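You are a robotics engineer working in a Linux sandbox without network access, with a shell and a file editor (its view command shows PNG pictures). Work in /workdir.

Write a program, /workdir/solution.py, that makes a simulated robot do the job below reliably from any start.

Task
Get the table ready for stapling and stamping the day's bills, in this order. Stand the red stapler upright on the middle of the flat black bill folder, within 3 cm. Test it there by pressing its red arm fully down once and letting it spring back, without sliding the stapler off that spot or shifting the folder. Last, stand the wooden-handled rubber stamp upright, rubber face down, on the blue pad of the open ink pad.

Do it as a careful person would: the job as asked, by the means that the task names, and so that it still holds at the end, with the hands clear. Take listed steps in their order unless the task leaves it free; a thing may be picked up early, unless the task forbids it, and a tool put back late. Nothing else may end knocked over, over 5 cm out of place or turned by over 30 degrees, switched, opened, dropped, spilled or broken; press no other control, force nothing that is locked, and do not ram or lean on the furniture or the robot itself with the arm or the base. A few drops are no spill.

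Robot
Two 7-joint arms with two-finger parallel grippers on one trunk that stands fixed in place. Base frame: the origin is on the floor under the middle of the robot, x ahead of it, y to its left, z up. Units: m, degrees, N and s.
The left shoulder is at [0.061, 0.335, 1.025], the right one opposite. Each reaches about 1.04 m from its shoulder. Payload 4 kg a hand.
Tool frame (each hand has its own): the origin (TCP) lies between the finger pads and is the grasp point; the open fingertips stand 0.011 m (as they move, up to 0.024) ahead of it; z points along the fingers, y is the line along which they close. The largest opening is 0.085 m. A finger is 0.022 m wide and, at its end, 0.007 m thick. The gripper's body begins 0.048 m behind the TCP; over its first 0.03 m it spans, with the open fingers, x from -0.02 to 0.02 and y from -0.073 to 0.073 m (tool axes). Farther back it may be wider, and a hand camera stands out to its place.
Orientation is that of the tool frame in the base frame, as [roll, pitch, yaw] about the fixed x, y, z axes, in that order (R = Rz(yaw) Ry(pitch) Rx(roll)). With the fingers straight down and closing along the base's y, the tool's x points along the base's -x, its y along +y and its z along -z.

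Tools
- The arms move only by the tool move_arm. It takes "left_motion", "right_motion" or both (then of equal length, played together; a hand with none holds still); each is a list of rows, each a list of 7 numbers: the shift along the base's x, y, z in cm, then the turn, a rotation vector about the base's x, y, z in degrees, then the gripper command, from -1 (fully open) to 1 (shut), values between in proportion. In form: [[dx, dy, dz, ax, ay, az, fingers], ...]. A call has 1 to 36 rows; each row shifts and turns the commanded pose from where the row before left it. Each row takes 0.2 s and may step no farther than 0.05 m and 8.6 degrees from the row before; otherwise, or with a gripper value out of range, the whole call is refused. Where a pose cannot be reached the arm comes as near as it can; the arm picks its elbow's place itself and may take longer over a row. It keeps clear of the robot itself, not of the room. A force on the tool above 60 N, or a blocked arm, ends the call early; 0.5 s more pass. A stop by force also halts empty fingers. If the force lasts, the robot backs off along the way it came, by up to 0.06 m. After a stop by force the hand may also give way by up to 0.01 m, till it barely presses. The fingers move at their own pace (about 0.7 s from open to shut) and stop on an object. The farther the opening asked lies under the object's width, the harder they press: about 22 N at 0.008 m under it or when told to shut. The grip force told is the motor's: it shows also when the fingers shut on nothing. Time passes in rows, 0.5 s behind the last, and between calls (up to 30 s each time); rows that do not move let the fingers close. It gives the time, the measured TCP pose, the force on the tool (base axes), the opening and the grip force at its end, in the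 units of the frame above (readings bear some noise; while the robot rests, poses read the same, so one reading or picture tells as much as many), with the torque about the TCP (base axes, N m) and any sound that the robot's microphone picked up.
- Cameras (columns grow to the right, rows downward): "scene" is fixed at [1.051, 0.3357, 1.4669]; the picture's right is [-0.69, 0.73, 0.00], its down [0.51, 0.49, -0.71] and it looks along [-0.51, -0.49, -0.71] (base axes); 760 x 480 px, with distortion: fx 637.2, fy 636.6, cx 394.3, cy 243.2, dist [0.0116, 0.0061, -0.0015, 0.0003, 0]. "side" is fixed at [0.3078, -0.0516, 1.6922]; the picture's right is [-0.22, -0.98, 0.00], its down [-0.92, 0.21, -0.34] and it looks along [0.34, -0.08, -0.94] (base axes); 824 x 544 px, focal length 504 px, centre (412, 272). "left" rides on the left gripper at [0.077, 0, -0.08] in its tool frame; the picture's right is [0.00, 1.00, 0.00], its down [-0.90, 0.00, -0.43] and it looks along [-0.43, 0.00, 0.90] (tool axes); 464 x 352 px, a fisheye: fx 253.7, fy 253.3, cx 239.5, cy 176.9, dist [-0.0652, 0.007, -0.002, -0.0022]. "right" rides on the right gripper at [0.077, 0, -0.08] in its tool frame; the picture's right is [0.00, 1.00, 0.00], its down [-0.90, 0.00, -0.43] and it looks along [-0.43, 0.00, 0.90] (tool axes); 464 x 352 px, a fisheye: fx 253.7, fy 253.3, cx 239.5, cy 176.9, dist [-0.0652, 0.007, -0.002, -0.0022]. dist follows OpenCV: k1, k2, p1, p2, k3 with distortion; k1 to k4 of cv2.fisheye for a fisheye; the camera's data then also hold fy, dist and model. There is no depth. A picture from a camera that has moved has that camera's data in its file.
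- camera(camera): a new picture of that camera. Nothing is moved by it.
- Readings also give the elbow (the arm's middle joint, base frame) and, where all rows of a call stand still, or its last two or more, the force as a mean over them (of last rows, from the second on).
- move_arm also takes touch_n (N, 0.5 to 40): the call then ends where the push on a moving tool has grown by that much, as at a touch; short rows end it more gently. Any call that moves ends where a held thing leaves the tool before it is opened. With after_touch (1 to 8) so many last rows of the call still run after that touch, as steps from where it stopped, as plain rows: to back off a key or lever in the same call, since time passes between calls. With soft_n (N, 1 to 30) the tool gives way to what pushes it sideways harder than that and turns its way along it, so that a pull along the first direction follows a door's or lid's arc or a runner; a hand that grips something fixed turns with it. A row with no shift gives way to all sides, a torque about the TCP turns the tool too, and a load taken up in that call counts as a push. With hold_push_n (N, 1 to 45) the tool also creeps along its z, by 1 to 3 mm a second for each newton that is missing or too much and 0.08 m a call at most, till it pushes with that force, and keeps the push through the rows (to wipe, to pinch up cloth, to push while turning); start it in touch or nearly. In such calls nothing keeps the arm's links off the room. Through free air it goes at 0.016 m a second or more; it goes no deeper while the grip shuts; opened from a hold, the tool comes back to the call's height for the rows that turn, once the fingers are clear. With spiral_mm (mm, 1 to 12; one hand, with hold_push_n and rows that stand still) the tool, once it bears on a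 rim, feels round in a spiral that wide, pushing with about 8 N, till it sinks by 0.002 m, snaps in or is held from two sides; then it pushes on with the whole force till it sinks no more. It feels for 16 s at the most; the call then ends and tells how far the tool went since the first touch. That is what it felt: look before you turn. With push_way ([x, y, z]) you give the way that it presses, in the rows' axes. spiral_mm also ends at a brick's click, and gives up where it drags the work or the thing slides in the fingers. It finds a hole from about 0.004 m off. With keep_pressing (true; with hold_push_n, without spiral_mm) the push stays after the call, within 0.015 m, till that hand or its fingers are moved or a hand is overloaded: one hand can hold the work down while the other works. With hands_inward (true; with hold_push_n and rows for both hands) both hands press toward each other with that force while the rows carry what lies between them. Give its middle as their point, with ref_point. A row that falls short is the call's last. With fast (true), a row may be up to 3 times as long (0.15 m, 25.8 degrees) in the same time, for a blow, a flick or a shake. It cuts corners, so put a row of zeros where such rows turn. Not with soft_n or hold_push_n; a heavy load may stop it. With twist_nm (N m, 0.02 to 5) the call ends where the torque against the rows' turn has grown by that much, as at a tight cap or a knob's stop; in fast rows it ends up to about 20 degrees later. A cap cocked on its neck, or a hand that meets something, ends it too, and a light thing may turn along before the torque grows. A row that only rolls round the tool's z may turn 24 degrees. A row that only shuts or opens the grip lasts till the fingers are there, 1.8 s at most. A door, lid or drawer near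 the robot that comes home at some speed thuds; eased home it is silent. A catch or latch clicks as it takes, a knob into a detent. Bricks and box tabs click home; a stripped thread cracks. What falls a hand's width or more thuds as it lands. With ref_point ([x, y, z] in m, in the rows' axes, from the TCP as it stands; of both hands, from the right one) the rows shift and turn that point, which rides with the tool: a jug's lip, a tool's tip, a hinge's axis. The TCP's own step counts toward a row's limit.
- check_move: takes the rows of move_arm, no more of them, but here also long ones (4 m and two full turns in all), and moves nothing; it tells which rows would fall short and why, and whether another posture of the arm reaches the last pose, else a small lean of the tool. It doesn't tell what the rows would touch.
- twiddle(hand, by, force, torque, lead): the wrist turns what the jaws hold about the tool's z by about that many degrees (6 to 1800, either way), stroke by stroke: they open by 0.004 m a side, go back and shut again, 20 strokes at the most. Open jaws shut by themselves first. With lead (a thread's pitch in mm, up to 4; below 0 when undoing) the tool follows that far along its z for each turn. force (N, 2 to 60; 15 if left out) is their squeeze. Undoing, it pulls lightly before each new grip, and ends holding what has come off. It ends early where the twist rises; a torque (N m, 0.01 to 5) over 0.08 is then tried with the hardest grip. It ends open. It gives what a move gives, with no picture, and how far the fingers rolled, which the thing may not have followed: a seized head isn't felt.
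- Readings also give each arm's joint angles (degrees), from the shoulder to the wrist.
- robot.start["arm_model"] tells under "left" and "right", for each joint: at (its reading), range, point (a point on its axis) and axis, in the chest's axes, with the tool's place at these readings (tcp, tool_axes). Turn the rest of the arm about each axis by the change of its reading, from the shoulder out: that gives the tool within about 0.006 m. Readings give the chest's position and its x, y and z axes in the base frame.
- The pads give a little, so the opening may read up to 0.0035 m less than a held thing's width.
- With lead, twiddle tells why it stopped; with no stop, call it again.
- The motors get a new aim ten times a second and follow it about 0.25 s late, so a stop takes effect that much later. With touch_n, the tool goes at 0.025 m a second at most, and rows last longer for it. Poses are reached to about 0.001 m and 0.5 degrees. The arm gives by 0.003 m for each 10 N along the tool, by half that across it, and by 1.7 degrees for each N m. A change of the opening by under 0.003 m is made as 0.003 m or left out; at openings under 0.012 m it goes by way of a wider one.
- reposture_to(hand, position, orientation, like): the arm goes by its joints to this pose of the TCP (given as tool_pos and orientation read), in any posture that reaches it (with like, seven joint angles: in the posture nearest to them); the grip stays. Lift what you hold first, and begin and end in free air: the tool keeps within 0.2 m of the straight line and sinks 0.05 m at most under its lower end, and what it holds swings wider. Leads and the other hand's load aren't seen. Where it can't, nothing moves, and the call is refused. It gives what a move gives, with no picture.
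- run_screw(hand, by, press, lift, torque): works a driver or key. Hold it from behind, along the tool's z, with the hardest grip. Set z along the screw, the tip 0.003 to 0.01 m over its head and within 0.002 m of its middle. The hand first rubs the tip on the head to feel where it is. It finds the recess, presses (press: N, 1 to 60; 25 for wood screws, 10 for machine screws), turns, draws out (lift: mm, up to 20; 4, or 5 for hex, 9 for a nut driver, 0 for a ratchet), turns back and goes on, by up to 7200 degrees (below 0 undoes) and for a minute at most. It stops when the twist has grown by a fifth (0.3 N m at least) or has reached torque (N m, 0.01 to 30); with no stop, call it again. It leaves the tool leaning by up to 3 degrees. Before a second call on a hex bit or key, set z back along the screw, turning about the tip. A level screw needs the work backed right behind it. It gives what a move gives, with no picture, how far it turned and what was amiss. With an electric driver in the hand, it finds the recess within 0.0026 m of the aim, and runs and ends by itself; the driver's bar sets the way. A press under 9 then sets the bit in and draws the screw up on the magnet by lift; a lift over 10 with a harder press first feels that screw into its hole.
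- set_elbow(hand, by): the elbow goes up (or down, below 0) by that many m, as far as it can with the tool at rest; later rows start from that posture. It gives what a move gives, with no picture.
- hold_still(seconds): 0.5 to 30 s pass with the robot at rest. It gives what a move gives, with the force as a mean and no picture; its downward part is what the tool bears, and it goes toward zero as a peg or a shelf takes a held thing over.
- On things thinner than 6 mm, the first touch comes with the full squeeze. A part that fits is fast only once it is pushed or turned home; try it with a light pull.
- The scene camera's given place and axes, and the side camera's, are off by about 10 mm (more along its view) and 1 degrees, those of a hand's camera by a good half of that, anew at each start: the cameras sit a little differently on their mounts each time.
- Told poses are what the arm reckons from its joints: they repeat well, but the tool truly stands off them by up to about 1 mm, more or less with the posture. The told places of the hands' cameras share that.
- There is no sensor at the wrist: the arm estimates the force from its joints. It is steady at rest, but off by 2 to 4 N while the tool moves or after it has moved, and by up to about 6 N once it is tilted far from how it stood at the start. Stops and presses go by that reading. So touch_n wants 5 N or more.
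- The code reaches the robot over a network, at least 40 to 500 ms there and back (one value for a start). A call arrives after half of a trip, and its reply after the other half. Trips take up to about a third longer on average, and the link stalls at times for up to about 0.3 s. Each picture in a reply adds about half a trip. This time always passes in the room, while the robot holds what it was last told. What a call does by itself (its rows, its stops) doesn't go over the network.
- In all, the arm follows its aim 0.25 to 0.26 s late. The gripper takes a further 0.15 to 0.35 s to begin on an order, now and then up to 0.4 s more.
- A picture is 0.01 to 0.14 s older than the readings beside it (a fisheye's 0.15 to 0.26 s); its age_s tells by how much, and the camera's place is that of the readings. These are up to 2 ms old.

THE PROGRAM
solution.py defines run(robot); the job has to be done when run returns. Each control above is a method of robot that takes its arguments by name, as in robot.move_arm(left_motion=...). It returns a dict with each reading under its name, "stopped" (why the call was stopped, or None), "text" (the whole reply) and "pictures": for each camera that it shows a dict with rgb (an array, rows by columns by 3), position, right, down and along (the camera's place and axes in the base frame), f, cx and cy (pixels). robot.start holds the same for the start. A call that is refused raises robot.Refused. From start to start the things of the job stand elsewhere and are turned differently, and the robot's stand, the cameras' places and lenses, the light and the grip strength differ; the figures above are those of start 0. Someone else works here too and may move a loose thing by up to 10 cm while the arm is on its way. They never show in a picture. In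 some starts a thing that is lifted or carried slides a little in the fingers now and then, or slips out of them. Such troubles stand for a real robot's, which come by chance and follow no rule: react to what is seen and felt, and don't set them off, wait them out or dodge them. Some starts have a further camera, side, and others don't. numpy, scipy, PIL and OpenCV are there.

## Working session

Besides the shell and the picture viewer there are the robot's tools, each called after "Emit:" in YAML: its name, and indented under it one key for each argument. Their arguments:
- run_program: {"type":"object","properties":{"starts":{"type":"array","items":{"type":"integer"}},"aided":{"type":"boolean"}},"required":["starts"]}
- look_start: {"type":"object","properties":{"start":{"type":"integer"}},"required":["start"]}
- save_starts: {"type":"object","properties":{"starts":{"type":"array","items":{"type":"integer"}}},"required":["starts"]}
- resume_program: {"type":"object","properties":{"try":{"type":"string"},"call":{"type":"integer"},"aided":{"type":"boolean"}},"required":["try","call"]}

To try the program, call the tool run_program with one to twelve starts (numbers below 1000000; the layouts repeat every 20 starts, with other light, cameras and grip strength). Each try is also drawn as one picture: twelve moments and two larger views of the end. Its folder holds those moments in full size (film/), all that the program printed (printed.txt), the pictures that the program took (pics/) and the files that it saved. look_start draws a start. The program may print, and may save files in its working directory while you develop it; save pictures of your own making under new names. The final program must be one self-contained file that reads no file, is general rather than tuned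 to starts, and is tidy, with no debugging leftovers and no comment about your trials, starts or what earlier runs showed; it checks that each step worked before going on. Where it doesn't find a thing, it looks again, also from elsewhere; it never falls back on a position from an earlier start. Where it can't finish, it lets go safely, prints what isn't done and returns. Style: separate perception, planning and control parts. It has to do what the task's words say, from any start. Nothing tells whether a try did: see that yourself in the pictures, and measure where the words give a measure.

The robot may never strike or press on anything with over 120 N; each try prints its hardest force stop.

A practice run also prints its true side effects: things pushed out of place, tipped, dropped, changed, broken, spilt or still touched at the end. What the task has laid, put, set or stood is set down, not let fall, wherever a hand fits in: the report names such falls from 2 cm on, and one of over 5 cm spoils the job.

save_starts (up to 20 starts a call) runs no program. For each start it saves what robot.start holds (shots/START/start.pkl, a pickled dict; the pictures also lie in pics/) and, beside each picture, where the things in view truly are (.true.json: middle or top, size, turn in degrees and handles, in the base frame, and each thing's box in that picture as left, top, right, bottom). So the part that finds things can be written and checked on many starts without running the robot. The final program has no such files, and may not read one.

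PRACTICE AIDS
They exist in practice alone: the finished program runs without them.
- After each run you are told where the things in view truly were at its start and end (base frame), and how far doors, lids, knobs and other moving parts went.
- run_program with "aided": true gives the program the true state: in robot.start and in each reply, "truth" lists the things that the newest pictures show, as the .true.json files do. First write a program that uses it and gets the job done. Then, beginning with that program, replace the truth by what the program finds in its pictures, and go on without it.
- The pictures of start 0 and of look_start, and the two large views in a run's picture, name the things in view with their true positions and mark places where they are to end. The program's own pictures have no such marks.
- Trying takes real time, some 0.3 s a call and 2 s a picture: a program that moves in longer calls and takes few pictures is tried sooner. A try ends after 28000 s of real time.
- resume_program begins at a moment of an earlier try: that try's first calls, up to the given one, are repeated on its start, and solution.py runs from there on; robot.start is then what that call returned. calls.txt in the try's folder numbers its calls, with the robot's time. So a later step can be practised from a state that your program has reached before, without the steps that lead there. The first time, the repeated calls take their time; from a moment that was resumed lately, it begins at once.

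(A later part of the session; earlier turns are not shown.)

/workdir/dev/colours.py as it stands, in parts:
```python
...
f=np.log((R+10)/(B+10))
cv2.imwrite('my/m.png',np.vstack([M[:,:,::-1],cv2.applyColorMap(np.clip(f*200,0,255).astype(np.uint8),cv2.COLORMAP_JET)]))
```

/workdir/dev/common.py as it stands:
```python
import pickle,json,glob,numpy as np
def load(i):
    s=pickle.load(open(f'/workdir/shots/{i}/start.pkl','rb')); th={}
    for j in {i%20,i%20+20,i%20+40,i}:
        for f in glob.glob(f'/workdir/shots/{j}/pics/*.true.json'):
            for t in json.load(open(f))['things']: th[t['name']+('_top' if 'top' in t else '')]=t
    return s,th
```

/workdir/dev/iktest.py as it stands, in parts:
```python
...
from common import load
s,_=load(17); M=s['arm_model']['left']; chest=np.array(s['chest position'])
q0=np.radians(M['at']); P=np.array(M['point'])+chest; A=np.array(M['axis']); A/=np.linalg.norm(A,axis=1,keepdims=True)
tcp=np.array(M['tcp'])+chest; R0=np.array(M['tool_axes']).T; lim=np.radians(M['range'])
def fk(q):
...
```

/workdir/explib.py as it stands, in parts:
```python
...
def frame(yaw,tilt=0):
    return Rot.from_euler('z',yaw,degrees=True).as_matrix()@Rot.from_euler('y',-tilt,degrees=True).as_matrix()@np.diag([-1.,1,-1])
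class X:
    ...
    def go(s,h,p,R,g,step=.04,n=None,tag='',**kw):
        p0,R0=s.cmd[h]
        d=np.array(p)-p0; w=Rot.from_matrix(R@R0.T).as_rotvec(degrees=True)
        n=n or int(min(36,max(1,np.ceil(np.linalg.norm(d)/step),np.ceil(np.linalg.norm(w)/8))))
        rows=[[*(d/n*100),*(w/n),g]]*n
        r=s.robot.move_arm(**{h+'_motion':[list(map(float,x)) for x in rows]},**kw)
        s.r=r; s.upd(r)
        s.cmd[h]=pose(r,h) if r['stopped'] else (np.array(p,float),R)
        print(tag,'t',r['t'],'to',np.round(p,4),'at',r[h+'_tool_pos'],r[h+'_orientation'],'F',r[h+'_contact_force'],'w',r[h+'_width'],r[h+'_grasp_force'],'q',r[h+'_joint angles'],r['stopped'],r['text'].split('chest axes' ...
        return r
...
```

```bash
cd /workdir; mkdir -p src; cat > src/a_geometry.py <<'E'
"""Get a table ready for stapling and stamping bills.

The stapler is stood on the middle of the bill folder and pressed once, then the
rubber stamp is stood on the blue ink pad.

The file has five parts: geometry, the shapes of the things, perception, planning
and control, followed by the job itself.  Lengths are in metres, angles in degrees
unless a name says otherwise, and a pose is a 4 x 4 matrix in the base frame.
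"""
from dataclasses import dataclass, field
from itertools import product
from typing import Callable

import cv2
import numpy as np
from scipy import ndimage
from scipy.optimize import least_squares
from scipy.spatial.transform import Rotation


# =============================================================================
# Geometry
# =============================================================================

def shift(x=0.0, y=0.0, z=0.0):
    pose = np.eye(4)
    pose[:3, 3] = x, y, z
    return pose


def spin(rotvec):
    """Pose that turns by a rotation vector given in radians."""
    pose = np.eye(4)
    pose[:3, :3] = cv2.Rodrigues(np.asarray(rotvec, float))[0]
    return pose


def turn(axis, degrees):
    return spin(np.eye(3)["xyz".index(axis)] * np.radians(degrees))


def rotvec_between(start, end):
    """Rotation vector (radians, base axes) that turns one pose into another."""
    return Rotation.from_matrix(end[:3, :3] @ start[:3, :3].T).as_rotvec()


def turned_about(pose, rotation, point):
    return shift(*point) @ rotation @ shift(*-np.asarray(point)) @ pose


def apply(pose, points):
    return np.asarray(points) @ pose[:3, :3].T + pose[:3, 3]


def unit(vectors):
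    return vectors / (np.linalg.norm(vectors, axis=-1, keepdims=True) + 1e-12)


def heading(pose):
    """Direction of the pose's x axis, seen from above."""
    return np.degrees(np.arctan2(pose[1, 0], pose[0, 0]))


def wrap(degrees, period=360.0):
    return (degrees + period / 2) % period - period / 2


def apart(first, second):
    """Level distance between two poses."""
    return float(np.linalg.norm(first[:2, 3] - second[:2, 3]))


@dataclass
class Box:
    """A cuboid, with the pose of its middle and its half sizes."""
    pose: np.ndarray
    half: np.ndarray

    @classmethod
    def spanning(cls, xs, ys, zs):
        ends = np.array([xs, ys, zs], float)
        return cls(shift(*ends.mean(axis=1)), np.ptp(ends, axis=1) / 2)

    def moved(self, pose):
        return Box(pose @ self.pose, self.half)

    def corners(self):
        return apply(self.pose, np.array(list(product((-1, 1), repeat=3))) * self.half)

    def local(self, points):
        return (points - self.pose[:3, 3]) @ self.pose[:3, :3]

    def distance(self, points):
        """Signed distance of points from the surface."""
        beyond = np.abs(self.local(points)) - self.half
        return np.linalg.norm(np.maximum(beyond, 0), axis=-1) + np.minimum(beyond.max(axis=-1), 0)

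    def hides(self, eye, points):
        """Whether the box lies between the eye and each point."""
        start = self.local(eye)
        way = self.local(points) - start + 1e-12
        near, far = (-self.half - start) / way, (self.half - start) / way
        enter, leave = np.minimum(near, far).max(axis=-1), np.maximum(near, far).min(axis=-1)
        return (enter < leave) & (enter < 0.98) & (leave > 0)


E
cat > src/b_shapes.py <<'E'
# =============================================================================
# The things: shapes and colours.  Each has its origin under its middle.
# =============================================================================

TABLE_HEIGHT = 0.75
WORK_AREA = Box.spanning((0.15, 1.15), (-0.65, 0.65), (TABLE_HEIGHT, TABLE_HEIGHT))

FOLDER_THICKNESS = 0.012
PAD_HEIGHT = 0.014
STAPLER_WIDTH = 0.038
STAPLER_HINGE = np.array([-0.059, 0.0, 0.024])
STAPLER_PRESS_SPOT = np.array([0.050, 0.0, 0.057])
STAPLER_STROKE = 9.0
KNOB_MIDDLE = np.array([0.0, 0.0, 0.060])
KNOB_WIDTH = 0.032


def redness(r, g, b):
    return (r - g - np.abs(g - b) - 25) / 55


def blueness(r, g, b):
    return (b - (r + g) / 2 - 25) / 45


def woodiness(r, g, b):
    warmth = np.log((r + 10) / (b + 10))
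    hue = (g - b) / np.maximum(r - b, 5)
    orange = np.clip((hue - 0.08) / 0.14, 0, 1) * np.clip((1.0 - hue) / 0.15, 0, 1) * np.clip((r - 35) / 30, 0, 1)
    return (warmth * orange - 0.27) / 0.40


def blackness(r, g, b):
    return np.log(150 / (np.maximum(r, g) + 2 * np.maximum(r - b - 10, 0) + 10)) / 0.8


def leafiness(r, g, b):
    return ndimage.gaussian_filter((np.minimum(g - b, 3 * (g - r)) / (g + 25) - 0.08) / 0.25, 1.5)


def tin_greenness(r, g, b):
    return (np.minimum(g - r, 2 * (b - r) + 12) / (g + 20) - 0.04) / 0.14 * np.clip((g - b + 2) / 6, 0, 1)


def lathed(profile, sides=20):
    """Vertices of a round body from (radius, height) pairs."""
    around = np.linspace(0, 2 * np.pi, sides, endpoint=False)
    return np.array([(r * np.cos(a), r * np.sin(a), z) for r, z in profile for a in around])


def arched(sections):
    """Vertices of a shell from (x, half width, lower edge, crest) cross-sections."""
    over = np.linspace(0, np.pi, 11)
    across, up = np.sign(np.cos(over)) * np.abs(np.cos(over)) ** 0.39, np.abs(np.sin(over)) ** 0.39
    return np.array([(x, half * y, low + (top - low) * z) for x, half, low, top in sections for y, z in zip(across, up)])


@dataclass(eq=False)
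class Kind:
    name: str
    colour: Callable        # picture channels -> about 1 on the thing, 0 beside it
    parts: list             # vertices of the convex parts that have this colour
    bulk: list              # boxes that enclose the whole thing
    grain: float            # cell size for searching it
    period: float           # the turn about z after which it looks the same
    fallen: list = field(default_factory=list)      # ways it can lie when tipped over
    crisp: bool = True      # whether its outline is sharp enough to be traced


STAPLER = Kind(
    "stapler", redness,
    parts=[arched([(-0.0718, 0.0101, 0.0264, 0.0386), (-0.0678, 0.0163, 0.0284, 0.0403),
                   (-0.0518, 0.0170, 0.0310, 0.0442), (-0.0268, 0.0176, 0.0362, 0.0502),
                   (-0.0018, 0.0177, 0.0402, 0.0547), (0.0231, 0.0177, 0.0428, 0.0572),
                   (0.0481, 0.0170, 0.0449, 0.0569), (0.0601, 0.0158, 0.0454, 0.0566),
                   (0.0661, 0.0116, 0.0430, 0.0550), (0.0691, 0.0055, 0.0425, 0.0523)])],
    bulk=[Box.spanning((-0.075, 0.075), (-0.019, 0.019), (0, 0.057))],
    grain=0.003, period=360,
    fallen=[shift(z=0.019) @ turn("x", side * 92) @ shift(z=-0.02) for side in (1, -1)])
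STAMP = Kind(
    "stamp", woodiness,
    parts=[Box.spanning((-0.0305, 0.0305), (-0.0146, 0.0146), (0.003, 0.0145)).corners(),
           lathed([(0.008, 0.014), (0.0073, 0.036)]),
           lathed([(0.007, 0.034), (0.0133, 0.050), (0.0158, 0.056), (0.0157, 0.062),
                   (0.0138, 0.068), (0.0080, 0.073), (0.0020, 0.0758)])],
    bulk=[Box.spanning((-0.031, 0.031), (-0.016, 0.016), (0, 0.018)),
          Box.spanning((-0.015, 0.015), (-0.015, 0.015), (0.018, 0.078))],
    grain=0.002, period=180,
    fallen=[shift(z=0.016) @ turn("x", side * 90) @ shift(z=-0.03) for side in (1, -1)])
FOLDER = Kind(
    "bill folder", blackness,
    parts=[Box.spanning((-0.0797, 0.0797), (-0.118, 0.118), (0, FOLDER_THICKNESS)).corners()],
    bulk=[Box.spanning((-0.08, 0.08), (-0.12, 0.12), (0, FOLDER_THICKNESS))],
    grain=0.005, period=180)
PAD = Kind(
    "ink pad", blueness,
    parts=[Box.spanning((-0.05, 0.05), (-0.031, 0.031), (0.0125, 0.013)).corners()],
    bulk=[Box.spanning((-0.055, 0.055), (-0.108, 0.108), (0, 0.012)),      # the lid may lie on either side
          Box.spanning((-0.055, 0.055), (-0.036, 0.036), (0, 0.016))],
    grain=0.003, period=180)
TREE = Kind(
    "potted tree", leafiness,
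    parts=[lathed([(0.075 * np.cos(a), 0.21 + 0.075 * np.sin(a)) for a in np.linspace(-1.4, 1.4, 7)], 12)],
    bulk=[Box.spanning((-0.085, 0.085), (-0.06, 0.06), (0, 0.3)).moved(turn("z", a)) for a in (0, 90)],
    grain=0.006, period=10, crisp=False)
DISPENSER = Kind(
    "napkin dispenser", tin_greenness,
    parts=[Box.spanning((-0.047, 0.047), (-0.04, 0.04), (0.115, 0.135)).corners()],
    bulk=[Box.spanning((-0.06, 0.06), (-0.06, 0.06), (0, 0.145))],
    grain=0.004, period=180, crisp=False)

JOB_KINDS = (STAPLER, FOLDER, STAMP, PAD)
KINDS = JOB_KINDS + (TREE, DISPENSER)


def fingertip_reach(opening):
    """How far the fingertips stand ahead of the TCP."""
    return np.interp(opening, (0, 0.02, 0.04, 0.06, 0.085), (0.0245, 0.0242, 0.0225, 0.019, 0.011))


E
cat > src/c_perception.py <<'E'
# =============================================================================
# Perception
# =============================================================================

class View:
    """One picture and its camera.  `mount` holds the camera's offset and tilt on its mount."""

    def __init__(self, picture, mount=None, tool=None, opening=0.085):
        self.rgb = cv2.GaussianBlur(np.asarray(picture["rgb"], np.float32), (0, 0), 0.6)
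        self.told_place = np.asarray(picture["position"], float)
        self.told_axes = Rotation.from_matrix([picture["right"], picture["down"], picture["along"]]).as_matrix()
        self.focal = np.array([picture["f"], picture.get("fy", picture["f"])], float)
        self.centre = np.array([picture["cx"], picture["cy"]], float)
        self.distortion = np.r_[np.asarray(picture.get("dist", ()), float), np.zeros(5)][:5]
        self.fisheye = picture.get("model") == "fisheye"
        self.mount = np.zeros(6) if mount is None else mount
        self.tool = tool
        self.gripper = [] if tool is None else [box.moved(tool) for box in self._gripper_boxes(opening)]
        self._colours = {}

    @staticmethod
    def _gripper_boxes(opening):
        inner, tip = opening / 2 - 0.003, fingertip_reach(opening) + 0.005
        boxes = [Box.spanning((-0.035, 0.035), (-0.05, 0.05), (-0.12, -0.052))]
        for side in (1, -1):
            boxes.append(Box.spanning((-0.014, 0.014), (side * inner, side * (inner + 0.016)), (-0.03, tip)))
            boxes.append(Box.spanning((-0.022, 0.022), (side * inner * 0.7, side * 0.08), (-0.08, tip - 0.038)))
        return boxes

    @property
    def eye(self):
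        return self.told_place + self.mount[:3] @ self.told_axes

    def colour(self, kind):
        if kind not in self._colours:
            self._colours[kind] = kind.colour(*self.rgb.transpose(2, 0, 1)).astype(np.float32)
        return self._colours[kind]

    def _rays(self, points):
        return (points - self.eye) @ self.told_axes.T @ spin(self.mount[3:])[:3, :3]

    def project(self, points):
        ray, k = self._rays(points), self.distortion
        if self.fisheye:
            off_axis = np.minimum(np.arctan2(np.hypot(ray[..., 0], ray[..., 1]), ray[..., 2]), 1.4)
            radius = off_axis * np.polyval([*k[3::-1], 1], off_axis ** 2)
            return unit(ray[..., :2]) * radius[..., None] * self.focal + self.centre
        x, y = (np.clip(ray[..., i] / np.maximum(ray[..., 2], 1e-3), -2, 2) for i in (0, 1))
        r2 = x * x + y * y
        gain = np.polyval([k[4], k[1], k[0], 1], r2)
        return np.stack([x * gain + 2 * k[2] * x * y + k[3] * (r2 + 2 * x * x),
                         y * gain + 2 * k[3] * x * y + k[2] * (r2 + 2 * y * y)], axis=-1) * self.focal + self.centre

    def sees(self, points, blockers=()):
        """Whether each point lies in the picture, with neither the gripper nor a blocker before it."""
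        pixels = self.project(points)
        seen = ((pixels > 3) & (pixels < np.array(self.rgb.shape[1::-1]) - 4)).all(axis=-1)
        if self.fisheye:
            seen &= np.linalg.norm(pixels - self.centre, axis=-1) < 0.95 * self.focal[0]
        for box in (*self.gripper, *blockers):
            seen[seen] = ~box.hides(self.eye, points[seen])
        return seen

    def sample(self, kind, pixels):
        pixels = pixels.astype(np.float32)
        return cv2.remap(self.colour(kind), pixels[..., 0], pixels[..., 1], cv2.INTER_LINEAR,
                         borderMode=cv2.BORDER_REPLICATE)


@dataclass(eq=False)
class Thing:
    """A thing at a place, with how well the picture bears that out."""
    kind: Kind
    pose: np.ndarray
    fit: float = 0.0        # share of its visible outline that lies on an edge of its colour
    shown: float = 0.0      # share of its outline that is visible
    match: float = 0.0      # how well its colour fills the outline and no more, up to 1
    views: list = field(default_factory=list)       # hand pictures that show it at this place

    @property
    def upright(self):
        return self.pose[2, 2] > np.cos(np.radians(20))

    def boxes(self):
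        return [box.moved(self.pose) for box in self.kind.bulk]


def outline(view, kind, pose, samples=140):
    """Points on a thing's silhouette (in its own frame) and their outward directions in the picture."""
    parts = [apply(pose, part) - view.eye for part in kind.parts]
    ahead = unit(unit(np.concatenate(parts)).mean(axis=0))
    across = unit(np.cross(ahead, np.eye(3)[np.argmin(np.abs(ahead))]))
    plane = np.array([across, np.cross(ahead, across)])

    def flat(rays):
        return rays @ plane.T / np.maximum(rays @ ahead, 1e-3)[:, None]

    rims = [part[cv2.convexHull(flat(part).astype(np.float32), returnPoints=False)[:, 0]] for part in parts]
    rims = [np.vstack([rim, rim[:1]]) for rim in rims]
    lengths = [np.linalg.norm(np.diff(rim, axis=0), axis=1) for rim in rims]
    normals = [unit(np.diff(flat(rim), axis=0)) @ [[0, -1], [1, 0]] for rim in rims]
    spacing = sum(length.sum() for length in lengths) / samples
    points, outward = [], []
    for i, (rim, length) in enumerate(zip(rims, lengths)):
        ends = np.r_[0, np.cumsum(length)]
        along = np.arange(spacing / 2, ends[-1], spacing)
        edge = np.searchsorted(ends, along) - 1
        rays = rim[edge] + ((along - ends[edge]) / length[edge])[:, None] * (rim[edge + 1] - rim[edge])
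        free = np.ones(len(rays), bool)
        for j in set(range(len(rims))) - {i}:
            free &= (((flat(rays)[:, None] - flat(rims[j])[:-1]) * normals[j]).sum(axis=-1) > 0).any(axis=1)
        points.append(rays[free] + view.eye)
        outward.append(normals[i][edge][free] @ plane)
    points, outward = np.concatenate(points), np.concatenate(outward)
    return apply(np.linalg.inv(pose), points), unit(view.project(points + 1e-4 * outward) - view.project(points))


@dataclass
class Edges:
    """Where the edges of a thing's colour lie along its expected outline."""
    view: View
    points: np.ndarray      # in the thing's frame
    pixels: np.ndarray
    normals: np.ndarray
    fit: float
    shown: float

    def errors(self, pose):
        return ((self.view.project(apply(pose, self.points)) - self.pixels) * self.normals).sum(axis=1)


def trace_edges(view, kind, pose, reach, blockers=()):
    """Look for the edge of the thing's colour within `reach` metres of its outline."""
    points, normals = outline(view, kind, pose)
    placed = apply(pose, points)
    seen = view.sees(placed, blockers)
    if seen.sum() < 12:
        return Edges(view, points[:0], normals[:0], normals[:0], 0.0, 0.0)
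    points, normals, placed = points[seen], normals[seen], placed[seen]
    per_metre = view.focal[0] / np.median(np.linalg.norm(placed - view.eye, axis=1))
    span = max(reach * per_metre, 2.5)
    steps = np.arange(-span - 3, span + 3, 0.25)
    expected = view.project(placed)
    profiles = view.sample(kind, expected[:, None] + steps[:, None] * normals[:, None])
    drop = -ndimage.gaussian_filter1d(profiles, 3.5, axis=1, order=1) * 4
    peaks = (drop >= np.roll(drop, 1, axis=1)) & (drop >= np.roll(drop, -1, axis=1)) & (np.abs(steps) <= span)
    drop = np.where(peaks, drop * (1 - 0.4 * (steps / span) ** 2), 0)
    found, offset = drop.max(axis=1) > 0.05, steps[drop.argmax(axis=1)]
    fit = np.mean(found * np.exp(-0.5 * (offset / (0.7 + 0.0004 * per_metre)) ** 2))
    pixels = expected + offset[:, None] * normals
    return Edges(view, points[found], pixels[found], normals[found], float(fit), float(seen.mean()))


def softened(errors, scale):
    """Errors rescaled so that least squares pays little heed to those far above `scale`."""
    return np.sign(errors) * scale * np.sqrt(np.log1p((errors / scale) ** 2))


def slid(pose, change):
    """A pose slid level by change[:2] and turned about the vertical by change[2] radians."""
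    return shift(*change[:2]) @ turned_about(pose, spin([0, 0, change[2]]), pose[:3, 3])


def settle(view, thing, blockers=(), move=slid, spread=(0.03, 0.03, 0.5), reaches=(0.009, 0.006, 0.003, 0.002)):
    """Fit a thing's outline to the picture.  It may move by `move`, each way by about `spread`."""
    spread, change = np.asarray(spread), np.zeros(len(spread))
    for reach in reaches:
        edges = trace_edges(view, thing.kind, move(thing.pose, change), reach, blockers)
        if len(edges.points) < 12:
            break
        change = least_squares(
            lambda c: np.r_[softened(edges.errors(move(thing.pose, c)), 350 * reach), c / spread],
            change, x_scale=spread, max_nfev=6).x
    pose = move(thing.pose, change)
    edges = trace_edges(view, thing.kind, pose, 0.002, blockers)
    return Thing(thing.kind, pose, edges.fit, edges.shown, thing.match)


class TopView:
    """How much a level patch at a kind's height has that kind's colour: -1 to 1, and 0 where hidden."""

    def __init__(self, view, kind, area, level, blockers):
        self.view, self.kind, self.level = view, kind, level
        vertices = np.concatenate(kind.parts)
        self.size = np.ptp(vertices, axis=0)
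        self.height = level + (vertices[:, 2].min() + vertices[:, 2].max()) / 2
        self.border = int(1.5 * self.size.max() / kind.grain)
        self.origin = area.pose[:2, 3] - area.half[:2] - self.border * kind.grain
        counts = (2 * area.half[:2] / kind.grain).astype(int) + 2 * self.border + 1
        cells = np.moveaxis(np.indices(counts), 0, -1) * kind.grain + self.origin
        points = np.dstack([cells, np.full(counts, self.height)])
        colour = 2 * np.clip(view.sample(kind, view.project(points)), 0, 1) - 1
        self.seen = view.sees(points, blockers)
        self.colour = (colour * self.seen).astype(np.float32)

    def blobs(self, count):
        """Places of the strongest patches of about the kind's size."""
        width = self.size[:2].min() / self.kind.grain
        colour = (self.colour + 1) * self.seen
        blob = cv2.GaussianBlur(colour, (0, 0), 0.3 * width) - 0.7 * cv2.GaussianBlur(colour, (0, 0), 0.9 * width)
        peaks = (blob == ndimage.maximum_filter(blob, int(width) + 1)) & (blob > 0.15)
        cells = np.argwhere(peaks[self.border:-self.border, self.border:-self.border]) + self.border
        return cells[np.argsort(-blob[tuple(cells.T)])[:count]] * self.kind.grain + self.origin

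    def best_shift(self, pose, reach):
        """Slide a silhouette to where the colour fills it best.  Gives the match and the pose there."""
        grain, eye = self.kind.grain, self.view.eye
        shadows = []
        for part in self.kind.parts:
            rays = apply(pose, part) - eye
            shadow = eye[:2] + rays[:, :2] * (self.height - eye[2]) / np.minimum(rays[:, 2:], -0.02)
            shadows.append((shadow - self.origin) / grain)
        rim, slack = 5, int(reach / grain)
        low = np.concatenate(shadows).min(axis=0).astype(int) - rim
        high = np.concatenate(shadows).max(axis=0).astype(int) + rim + 2
        if (low < slack).any() or (high + slack > self.colour.shape).any():
            return -1.0, pose
        inside = np.zeros(high - low, np.uint8)
        for shadow in shadows:
            cv2.fillConvexPoly(inside, cv2.convexHull(np.int32((shadow - low)[:, ::-1] * 16)), 1, shift=4)
        ring = cv2.dilate(inside, np.ones((3, 3)), iterations=rim - 1) - inside
        pattern = (inside / inside.sum() - ring / ring.sum()).astype(np.float32) / 2
        patch = self.colour[low[0] - slack:high[0] + slack, low[1] - slack:high[1] + slack]
        scores = cv2.matchTemplate(patch, pattern, cv2.TM_CCORR)
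        best = np.array(np.unravel_index(scores.argmax(), scores.shape))
        return float(scores.max()), shift(*(best - slack) * grain) @ pose

    def guesses(self, rests):
        """The likeliest poses for each patch of colour, way of resting and half turn."""
        for place, rest in product(self.blobs(5), rests):
            for first in np.arange(0, self.kind.period, 180):
                yaws = np.arange(first, min(first + 180, self.kind.period), 10)
                pose = shift(*place, self.level)
                for reach in (0.4 * self.size.max(), 0.15 * self.size.max()):
                    tries = [self.best_shift(shift(*pose[:3, 3]) @ turn("z", yaw), reach, rest) for yaw in yaws]
                    match, pose = max(tries, key=lambda attempt: attempt[0])
                    if match < 0.15:
                        break
                else:
                    yield Thing(self.kind, pose @ rest, match=match)


def merit(thing):
    return thing.match + thing.fit * min(1.0, 0.4 + thing.shown)


def search(view, kind, area=WORK_AREA, levels=(TABLE_HEIGHT,), rests=(np.eye(4),), blockers=()):
    """The places within an area where a picture may show a kind of thing, best first."""
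    guesses = [guess for level in levels for guess in TopView(view, kind, area, level, blockers).guesses(rests)]
    guesses.sort(key=lambda guess: -guess.match)
    if not kind.crisp:
        return guesses
    good = [guess for guess in guesses[:8] if guess.match > guesses[0].match - 0.25]
    return sorted((settle(view, guess, blockers) for guess in good), key=merit, reverse=True)


E
python3 - <<'E'
s=open('/workdir/src/c_perception.py').read()
s=s.replace("def best_shift(self, pose, reach):","def best_shift(self, pose, reach, rest):").replace("rays = apply(pose, part) - eye\n            shadow","rays = apply(pose @ rest, part) - eye\n            shadow")
open('/workdir/src/c_perception.py','w').write(s)
E
cat > build.sh <<'E'
#!/bin/bash
cd /workdir; cat src/*.py > ${1:-lib.py}
E
chmod +x build.sh; ./build.sh
cat > dev/test_detect.py <<'E'
import sys,time; sys.path[:0]=['.','dev']
from lib import *
from common import load
from multiprocessing import Pool
cv2.setNumThreads(1)
NAME={STAPLER:'stapler',FOLDER:'bill folder',STAMP:'rubber stamp',PAD:'ink pad_top',TREE:'small potted tree',DISPENSER:'napkin dispenser'}
def truth(th,k):
    t=th[NAME[k]]; c=t.get('centre',t.get('top')); return shift(c[0],c[1],.75)@turn('z',t['yaw']+(180 if k is STAPLER else 0))
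def tool(s,h):
    T=shift(*s[h+'_tool_pos']); T[:3,:3]=Rotation.from_euler('xyz',s[h+'_orientation'],degrees=True).as_matrix(); return T
def one(i):
    s,th=load(i); out=[]
    for cam,p in s['pictures'].items():
        v=View(p,tool=tool(s,cam) if cam in('left','right') else None)
        for k in KINDS:
            if NAME[k] not in th: continue
            t0=time.time(); f=search(v,k); T=truth(th,k); e=trace_edges(v,k,T,.002)
            out.append((i,cam,k.name,e.shown,time.time()-t0,[(apart(g.pose,T),wrap(heading(g.pose)-heading(T),k.period),g.match,g.fit,g.shown) for g in f]))
    return out
if __name__=='__main__':
    import pickle
    R=sum(Pool(2).map(one,range(int(sys.argv[1]),int(sys.argv[2]))),[]); pickle.dump(R,open('my/det.pkl','wb'))
    for k in KINDS:
        for cam in('scene','side','left','right'):
            r=[x for x in R if x[1]==cam and x[2]==k.name]; vis=[x for x in r if x[3]>.8]
            good=[x for x in vis if x[5] and x[5][0][0]<.035]; bad=[g for x in r for g in x[5] if g[0]>.06]
            G=np.array([x[5][0] for x in good]).reshape(-1,5)
            pc=lambda a:np.round(np.percentile(a,[0,10,50,90,100]),2) if len(a) else ''
            print(f'{k.name:16s} {cam:5s} n={len(r)} vis={len(vis)} good={len(good)} t={np.mean([x[4] for x in r]):.2f} err_mm',pc(np.round(G[:,0]*1e3)),'yawbad',(abs(G[:,1])>12).sum(),'match',pc(G[:,2]),'fit',pc(G[:,3]),'| false best',[tuple(np.round(g[2:],2).tolist()) for g in sorted(bad,key=lambda g:-g[2]-g[3])[:2]],'miss',[x[0] for x in vis if x not in good])
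E
export OMP_NUM_THREADS=1 OPENBLAS_NUM_THREADS=1; time python3 dev/test_detect.py 0 20
```

```text
stapler          scene n=20 vis=20 good=19 t=0.43 err_mm [ 6.   7.8 14.  22.6 33. ] yawbad 2 match [0.54 0.69 0.84 0.89 0.91] fit [0.58 0.64 0.84 0.97 0.98] | false best [] miss [14]
stapler          side  n=20 vis=20 good=20 t=0.39 err_mm [ 4.   5.9  9.  14.2 22. ] yawbad 2 match [0.83 0.86 0.89 0.92 0.93] fit [0.82 0.88 0.93 0.96 0.96] | false best [] miss []
stapler          left  n=20 vis=15 good=15 t=0.51 err_mm [ 1.   2.4  7.  12.2 26. ] yawbad 0 match [0.77 0.8  0.87 0.93 0.93] fit [0.63 0.7  0.87 0.95 0.96] | false best [(0.41, 0.3, 1.0), (0.17, 0.53, 0.46)] miss []
stapler          right n=20 vis=13 good=13 t=0.51 err_mm [ 3.   4.   8.  12.2 16. ] yawbad 1 match [0.81 0.85 0.9  0.91 0.93] fit [0.82 0.83 0.93 0.97 0.98] | false best [(0.16, 0.64, 0.21), (0.15, 0.4, 1.0)] miss []
bill folder      scene n=20 vis=20 good=11 t=0.32 err_mm [ 8. 12. 18. 25. 27.] yawbad 0 match [0.45 0.55 0.64 0.83 0.84] fit [0.37 0.6  0.7  0.81 0.89] | false best [(0.46, 0.51, 0.66), (0.63, 0.31, 1.0)] miss [2, 5, 7, 8, 10, 11, 13, 18, 19]
bill folder      side  n=20 vis=20 good=19 t=0.25 err_mm [ 3.   3.8 10.  14.4 18. ] yawbad 0 match [0.53 0.58 0.73 0.83 0.85] fit [0.5  0.67 0.75 0.82 0.94] | false best [(0.43, 0.75, 0.63), (0.63, 0.48, 1.0)] miss [10]
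bill folder      left  n=20 vis=15 good=15 t=0.28 err_mm [ 1.   2.8  7.  12.  23. ] yawbad 0 match [0.61 0.74 0.86 0.89 0.91] fit [0.45 0.46 0.56 0.9  0.91] | false best [(0.19, 0.57, 0.54), (0.18, 0.51, 0.44)] miss []
bill folder      right n=20 vis=15 good=14 t=0.28 err_mm [ 0.   1.6  6.  10.  15. ] yawbad 0 match [0.68 0.71 0.82 0.87 0.88] fit [0.5  0.52 0.66 0.79 0.8 ] | false best [(0.29, 0.37, 0.86), (0.31, 0.34, 1.0)] miss [19]
stamp            scene n=20 vis=20 good=18 t=0.35 err_mm [ 6.   8.  14.5 26.5 34. ] yawbad 0 match [0.63 0.67 0.76 0.8  0.81] fit [0.53 0.57 0.65 0.79 0.83] | false best [(0.6, 0.52, 1.0), (0.5, 0.42, 1.0)] miss [11, 18]
stamp            side  n=20 vis=20 good=20 t=0.33 err_mm [ 2.   3.   9.  13.2 24. ] yawbad 0 match [0.47 0.61 0.73 0.78 0.84] fit [0.58 0.65 0.77 0.9  0.9 ] | false best [(0.56, 0.45, 1.0), (0.56, 0.43, 1.0)] miss []
stamp            left  n=20 vis=6 good=6 t=0.66 err_mm [ 2.   2.5  5.  10.5 13. ] yawbad 1 match [0.52 0.52 0.59 0.67 0.68] fit [0.52 0.54 0.59 0.72 0.77] | false best [(0.46, 0.79, 0.55), (0.62, 0.62, 1.0)] miss []
stamp            right n=20 vis=4 good=4 t=0.60 err_mm [ 3.   3.9  6.5  9.1 10. ] yawbad 0 match [0.62 0.64 0.7  0.73 0.74] fit [0.56 0.57 0.63 0.78 0.83] | false best [(0.49, 0.57, 1.0), (0.49, 0.57, 1.0)] miss []
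ink pad          scene n=20 vis=20 good=20 t=0.12 err_mm [ 5.   6.9 13.5 24.3 31. ] yawbad 0 match [0.74 0.83 0.88 0.92 0.94] fit [0.61 0.69 0.91 0.98 0.98] | false best [] miss []
ink pad          side  n=20 vis=20 good=20 t=0.12 err_mm [ 1.   4.9  8.5 14.  23. ] yawbad 0 match [0.68 0.83 0.9  0.92 0.94] fit [0.88 0.9  0.97 0.98 0.99] | false best [] miss []
ink pad          left  n=20 vis=6 good=6 t=0.23 err_mm [ 4.   4.   5.5 14.5 18. ] yawbad 0 match [0.68 0.72 0.78 0.84 0.88] fit [0.59 0.75 0.93 0.96 0.98] | false best [] miss []
ink pad          right n=20 vis=11 good=11 t=0.21 err_mm [ 2.  2.  7. 12. 24.] yawbad 1 match [0.32 0.4  0.79 0.9  0.91] fit [0.31 0.61 0.88 0.95 0.96] | false best [] miss []
potted tree      scene n=19 vis=17 good=16 t=0.03 err_mm [ 1.   5.  13.5 28.  33. ] yawbad 0 match [0.66 0.68 0.76 0.8  0.84] fit [0. 0. 0. 0. 0.] | false best [] miss [15]
potted tree      side  n=19 vis=15 good=10 t=0.03 err_mm [ 6.   8.7 14.5 17.1 18. ] yawbad 0 match [0.22 0.24 0.53 0.84 0.85] fit [0. 0. 0. 0. 0.] | false best [] miss [0, 4, 16, 18, 19]
potted tree      left  n=19 vis=0 good=0 t=0.04 err_mm  yawbad 0 match  fit  | false best [] miss []
potted tree      right n=19 vis=1 good=1 t=0.04 err_mm [7. 7. 7. 7. 7.] yawbad 0 match [0.54 0.54 0.54 0.54 0.54] fit [0. 0. 0. 0. 0.] | false best [] miss []
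napkin dispenser scene n=20 vis=20 good=16 t=0.06 err_mm [ 3.   9.5 18.5 22.5 29. ] yawbad 3 match [0.39 0.51 0.66 0.74 0.77] fit [0. 0. 0. 0. 0.] | false best [(0.37, 0.0, 0.0), (0.18, 0.0, 0.0)] miss [5, 7, 11, 18]
napkin dispenser side  n=20 vis=20 good=17 t=0.06 err_mm [ 4.   4.6  9.  16.8 21. ] yawbad 1 match [0.37 0.5  0.66 0.79 0.82] fit [0. 0. 0. 0. 0.] | false best [] miss [4, 10, 11]
napkin dispenser left  n=20 vis=6 good=6 t=0.09 err_mm [ 6.   9.5 21.5 31.  32. ] yawbad 5 match [0.55 0.55 0.58 0.61 0.62] fit [0. 0. 0. 0. 0.] | false best [(0.32, 0.0, 0.0)] miss []
napkin dispenser right n=20 vis=17 good=15 t=0.09 err_mm [ 1.   3.4  6.  13.  15. ] yawbad 0 match [0.54 0.74 0.79 0.86 0.89] fit [0. 0. 0. 0. 0.] | false best [(0.55, 0.0, 0.0), (0.44, 0.0, 0.0)] miss [16, 19]
real	1m6.937s
user	1m56.255s
sys	0m3.708s
```

```bash
cd /workdir; cat > dev/show_false.py <<'E'
import sys,pickle; sys.path[:0]=['.','dev']
from test_detect import *
R=pickle.load(open('my/det.pkl','rb'))
def draw(im,v,t,col,s=1):
    P,_=outline(v,t.kind,t.pose)
    for p in v.project(apply(t.pose,P)): cv2.circle(im,(int(p[0]*s),int(p[1]*s)),1,col,-1)
ims=[]
for k,n in((STAMP,5),(FOLDER,3)):
    bad=sorted([(g[2]+g[3],x[0],x[1]) for x in R if x[2]==k.name for g in x[5][:3] if g[0]>.06],reverse=True); done=[]
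    for m,i,cam in bad:
        if (i,cam) in done: continue
        done.append((i,cam))
        if len(done)>n: break
        s,th=load(i); v=View(s['pictures'][cam],tool=tool(s,cam) if cam in('left','right') else None)
        im=v.rgb[:,:,::-1].astype(np.uint8).copy()
        for g in search(v,k): draw(im,v,g,(0,255,0) if apart(g.pose,truth(th,k))<.06 else (255,0,255))
        c=cv2.cvtColor((np.clip(v.colour(k),0,1)*255).astype(np.uint8),cv2.COLOR_GRAY2BGR)
        t=np.hstack([cv2.resize(a,(380,260),interpolation=cv2.INTER_AREA) for a in(im,c)]); cv2.putText(t,f'{i} {cam} {m:.2f}',(5,20),0,.6,(0,255,255),2); ims.append(t)
cv2.imwrite('my/m.png',np.vstack([np.hstack(ims[j:j+2]) for j in range(0,8,2)]))
E
python3 dev/show_false.py
```

```text
(no output)
```

View /workdir/my/m.png

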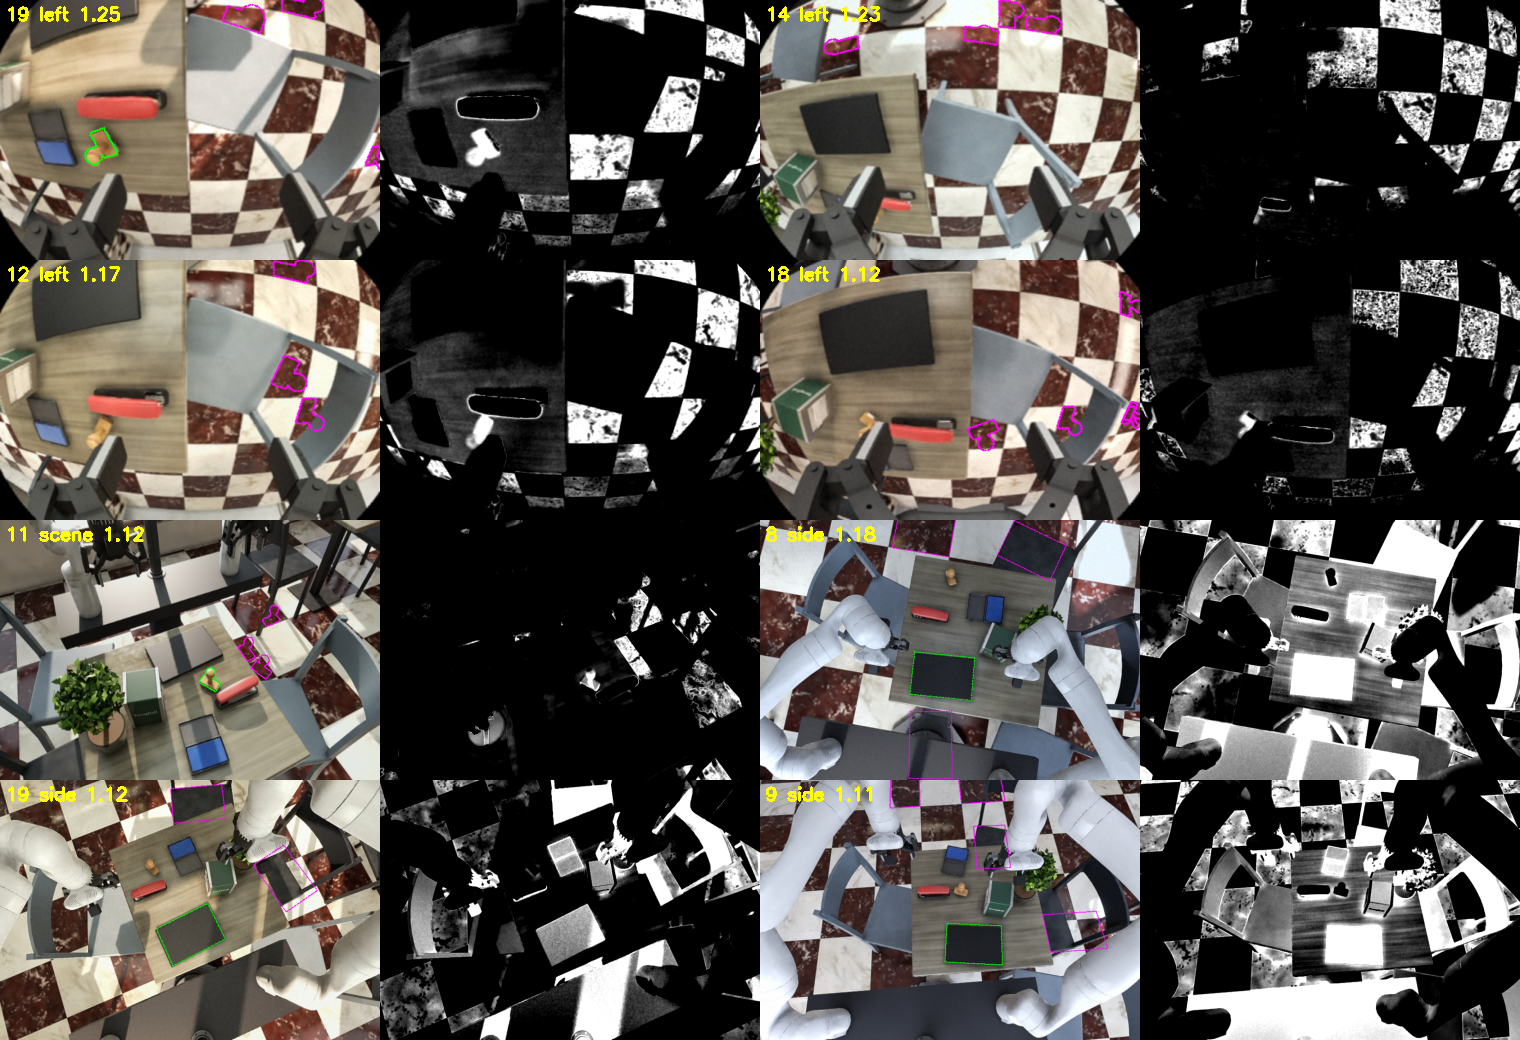

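```bash
cd /workdir; python3 - <<'E'
s=open('src/b_shapes.py').read()
s=s.replace("np.clip((hue - 0.08) / 0.14, 0, 1)","np.clip((hue - 0.18) / 0.17, 0, 1)")
open('src/b_shapes.py','w').write(s)
s=open('src/c_perception.py').read()
i=s.index("def merit(thing):")
s=s[:i]+'''def merit(thing):
    return thing.match + thing.fit * min(1.0, 0.4 + thing.shown)


def nudged(pose, change, pivot):
    """A pose shifted by change[:3] and turned about a point by the rotation vector change[3:]."""
    return shift(*change[:3]) @ turned_about(pose, spin(change[3:]), pivot)


def calibrate(mount, things, tool_views):
    """Adjust a hand camera's mount so that its pictures of the same resting things agree."""
    seen = [(thing, [view for view in thing.views if view in tool_views]) for thing in things]
    seen = [(thing, views) for thing, views in seen if views]
    spread = np.r_[[0.004] * 3, [0.007] * 3, [0.03, 0.03, 0.3] * len(seen)]
    change = np.r_[mount, np.zeros(3 * len(seen))]

    def poses(values):
        return [slid(thing.pose, part) for (thing, _), part in zip(seen, values[6:].reshape(-1, 3))]

    for reach in (0.012, 0.006, 0.003, 0.002):
        traced = [[trace_edges(view, thing.kind, pose, reach) for view in views]
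                  for (thing, views), pose in zip(seen, poses(change))]

        def errors(values):
            mount[:] = values[:6]
            found = [edges.errors(pose) for group, pose in zip(traced, poses(values)) for edges in group]
            return np.r_[0.3 * softened(np.concatenate(found), 300 * reach), values / spread]

        change = least_squares(errors, change, x_scale=spread, max_nfev=5).x
        mount[:] = change[:6]
    for (thing, _), pose in zip(seen, poses(change)):
        thing.pose = pose


class Scene:
    """What is known of the things on the table and of the hand cameras' mounts."""

    def __init__(self):
        self.things = {}
        self.mounts = {side: np.zeros(6) for side in ("left", "right")}
        self._looks = {side: [] for side in self.mounts}
        self._placings = []

    def boxes(self, without=()):
        return [box for kind, thing in self.things.items() if kind not in without for box in thing.boxes()]

    def level_under(self, kind, point):
        """Height of what a thing of this kind would rest on at a point."""
        for base, height in ((FOLDER, FOLDER_THICKNESS), (PAD, PAD_HEIGHT)):
            if kind in (STAPLER, STAMP) and base in self.things:
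                top = self.things[base].boxes()[-1]
                if (np.abs(top.local(point)) < top.half)[:2].all():
                    return TABLE_HEIGHT + height
        return TABLE_HEIGHT

    def search(self, view, kind, area=WORK_AREA, tipped=False):
        """The places within an area where a picture may show a kind of thing, best first."""
        blockers = self.boxes(without=(kind, FOLDER, PAD, TREE))
        rests = [np.eye(4)] + (kind.fallen if tipped else [])
        level = self.level_under(kind, area.pose[:3, 3]) if area is not WORK_AREA else TABLE_HEIGHT
        top_view = TopView(view, kind, area, level, blockers)
        guesses = sorted(top_view.guesses(rests), key=lambda guess: -guess.match)
        if not kind.crisp:
            return guesses
        guesses = [guess for guess in guesses[:10] if guess.match > guesses[0].match - 0.25]
        for guess in guesses:
            ray = np.r_[guess.pose[:2, 3], top_view.height] - view.eye
            guess.pose = shift(*ray * (self.level_under(kind, guess.pose[:3, 3]) - level) / ray[2]) @ guess.pose
        return sorted((settle(view, guess, blockers) for guess in guesses), key=merit, reverse=True)

    def survey(self, views, kinds, tipped=False):
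        """Find things anywhere on the table, trusting places on which several pictures agree."""
        for kind in kinds:
            self.things.pop(kind, None)
            found = [[thing for thing in self.search(view, kind, tipped=tipped) if self._has_room(thing)]
                     for view in views]
            doubt = 0.9 if kind.crisp else 0.2
            best_vote = 0.35 if kind.crisp else 0.15
            for candidate in (thing for things in found for thing in things):
                near = [[thing for thing in things if apart(thing.pose, candidate.pose) < 0.06] for things in found]
                voters = [things[0] for things in near if things and merit(things[0]) > doubt]
                weights = np.array([merit(thing) - doubt for thing in voters])
                if weights.sum() > best_vote:
                    best_vote, pose = weights.sum(), voters[weights.argmax()].pose.copy()
                    pose[:2, 3] = np.average([thing.pose[:2, 3] for thing in voters], axis=0, weights=weights)
                    self.things[kind] = Thing(kind, pose)

    def _has_room(self, thing):
        tall = [other for other in self.things.values() if not other.kind.crisp]
        return all(apart(thing.pose, other.pose) > 0.06 for other in tall)

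    def is_calibrated(self, side):
        """Whether this hand has seen the same thing from well different sides."""
        for thing in self._placings:
            headings = [heading(view.tool) for view in thing.views if view in self._looks[side]]
            if any(abs(wrap(first - second)) > 60 for first, second in product(headings, headings)):
                return True
        return False

    def update(self, view, side, skip=(), tipped=()):
        """Take in a hand's picture.  Gives the kinds that it shows at or near their known places."""
        trusted = self.is_calibrated(side)
        seen = [kind for kind in KINDS if kind in self.things and kind not in skip
                and self._refind(view, kind, trusted, kind in tipped)]
        if not skip:
            self._looks[side] = self._looks[side][:4] + self._looks[side][4:][-3:] + [view]
            calibrate(self.mounts[side], self._placings, self._looks[side])
            for thing in (self.things[kind] for kind in seen if kind.crisp):
                fresh = settle(view, thing, self.boxes(without=(thing.kind, FOLDER, PAD, TREE)), reaches=(0.004, 0.002))
                thing.pose, thing.fit, thing.shown = fresh.pose, fresh.fit, fresh.shown
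        return seen

    def _refind(self, view, kind, trusted, tipped):
        known = self.things[kind]
        if trace_edges(view, kind, known.pose, 0.002).shown < (0.25 if kind.crisp else 0.7):
            return False
        area = Box(shift(*known.pose[:3, 3]), np.array([0.13, 0.13, 0]))
        found = [thing for thing in self.search(view, kind, area, tipped or not known.upright) if self._credible(thing)]
        if not found:
            return False
        thing = found[0]
        if kind.period == 180 and thing.upright and abs(wrap(heading(thing.pose) - heading(known.pose))) > 90:
            thing.pose = thing.pose @ turn("z", 180)
        moved = apart(thing.pose, known.pose) > (0.006 if trusted else 0.025)
        turned = np.degrees(np.linalg.norm(rotvec_between(known.pose, thing.pose))) > 7
        if known in self._placings and not (moved or turned):
            known.pose, known.fit, known.shown, known.match = thing.pose, thing.fit, thing.shown, thing.match
            thing = known
        elif kind.crisp:
            self._placings.append(thing)
        if thing.shown > 0.5:
            thing.views.append(view)
        self.things[kind] = thing
        return True

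    def _credible(self, thing):
        if not thing.kind.crisp:
            return thing.match > 0.6
        return thing.shown > 0.25 and thing.match > 0.2 and thing.fit > 0.3 and merit(thing) > 0.6 + 0.3 * thing.shown

    def find_in_hand(self, view, kind, expected):
        """Where a held thing is now, given that it may have slid and swung between the pads."""
        pivot, closing_axis = view.tool[:3, 3], view.tool[:3, 1]
        spread = (0.004, 0.004, 0.006, 0.12, 0.12, 0.12)
        best = None
        for sunk, swing in product((0, 0.01), (0, -15, 15, -30, 30)):
            start = nudged(expected, np.r_[0, 0, -sunk, np.radians(swing) * closing_axis], pivot)
            thing = settle(view, Thing(kind, start), move=lambda pose, change: nudged(pose, change, pivot),
                           spread=spread, reaches=(0.008, 0.006, 0.004, 0.002, 0.001))
            if best is None or thing.fit > best.fit + 0.03:
                best = thing
            if best.fit > 0.7:
                break
        return best


'''
open('src/c_perception.py','w').write(s)
E
cat > src/d_planning.py <<'E'
# =============================================================================
# Planning
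# =============================================================================

OPEN = 0.085
APPROACH_OPENING = 0.064
HOVER = 0.095               # the hand looks and waits this far back along its fingers
CARRY_HEIGHT = 0.035        # of a carried thing's underside over the table
FINGERS_DOWN = np.diag([-1.0, 1.0, -1.0, 1.0])
CAMERA_IN_TOOL = np.array([0.077, 0.0, -0.08])
TABLE = Box.spanning((0.15, 1.3), (-0.8, 0.8), (0, TABLE_HEIGHT))


def backed(pose, distance=HOVER):
    return pose @ shift(z=-distance)


def leaning(azimuth, lean, flipped=False):
    """Tool orientation whose fingers point down and, by `lean`, toward `azimuth`; the jaws close level."""
    return turn("z", azimuth) @ turn("y", -lean) @ FINGERS_DOWN @ turn("z", 180 * flipped)


def between(start, end, share, long_way=False):
    """The pose part way from one to another, turning about the vertical the short or the long way."""
    quaternion = Rotation.from_matrix(end[:3, :3] @ start[:3, :3].T).as_quat()
    twist = wrap(np.degrees(2 * np.arctan2(quaternion[2], quaternion[3])))
    twist -= 360 * np.sign(twist) * long_way
    rest = rotvec_between(start, turn("z", -twist) @ end)
    pose = turn("z", share * twist) @ spin(share * rest) @ start
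    pose[:3, 3] = start[:3, 3] + share * (end[:3, 3] - start[:3, 3])
    return pose


def path_through(keys, stride=0.025, swing=6.0):
    """One pose for each row of a move through key poses, easing in and out at each."""
    path = []
    for start, end in zip(keys, keys[1:]):
        length = max(np.linalg.norm(end[:3, 3] - start[:3, 3]) / stride,
                     np.degrees(np.linalg.norm(rotvec_between(start, end))) / swing)
        if length > 1e-3:
            speeds = np.ones(int(np.ceil(length)) + 1)
            speeds[[0, -1]] = 0.5
            path += [between(start, end, share) for share in np.cumsum(speeds) / speeds.sum()]
    return path or keys[-1:]


def finger_balls(opening):
    """Rows of (x, y, z, radius) in the tool frame that cover the fingers."""
    half, tip = opening / 2, fingertip_reach(opening)
    pads = [(x, side * (half + 0.004), z, 0.007)
            for side, x, z in product((1, -1), (-0.006, 0.006), (tip - 0.006, tip - 0.02))]
    links = [ball for side in (1, -1) for ball in ((0, side * (half + 0.014), -0.025, 0.018),
                                                   (0, side * (0.034 + half / 2), -0.06, 0.024))]
    return np.array(pads + links)


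BODY_BALLS = np.array([
    (0, 0, -0.070, 0.026), (0, 0, -0.105, 0.045), (0, 0, -0.15, 0.05), (0, 0, -0.2, 0.052), (0, 0, -0.25, 0.052),
    (0, 0, -0.31, 0.06), (0.08, 0, -0.092, 0.028), (-0.045, 0, -0.1, 0.032),
    (0.055, 0.025, -0.175, 0.038), (0.055, -0.025, -0.175, 0.038)])


def hand_balls(opening):
    return np.vstack([finger_balls(opening), BODY_BALLS])


def load_balls(kind, held):
    """Small balls over the faces of a held thing, in the tool frame; `held` is its pose there."""
    points = []
    for box in kind.bulk:
        ticks = [np.linspace(-half, half, int(half / 0.009) + 2) for half in box.half]
        points.append(apply(held @ box.pose, np.array(list(product(*ticks)))))
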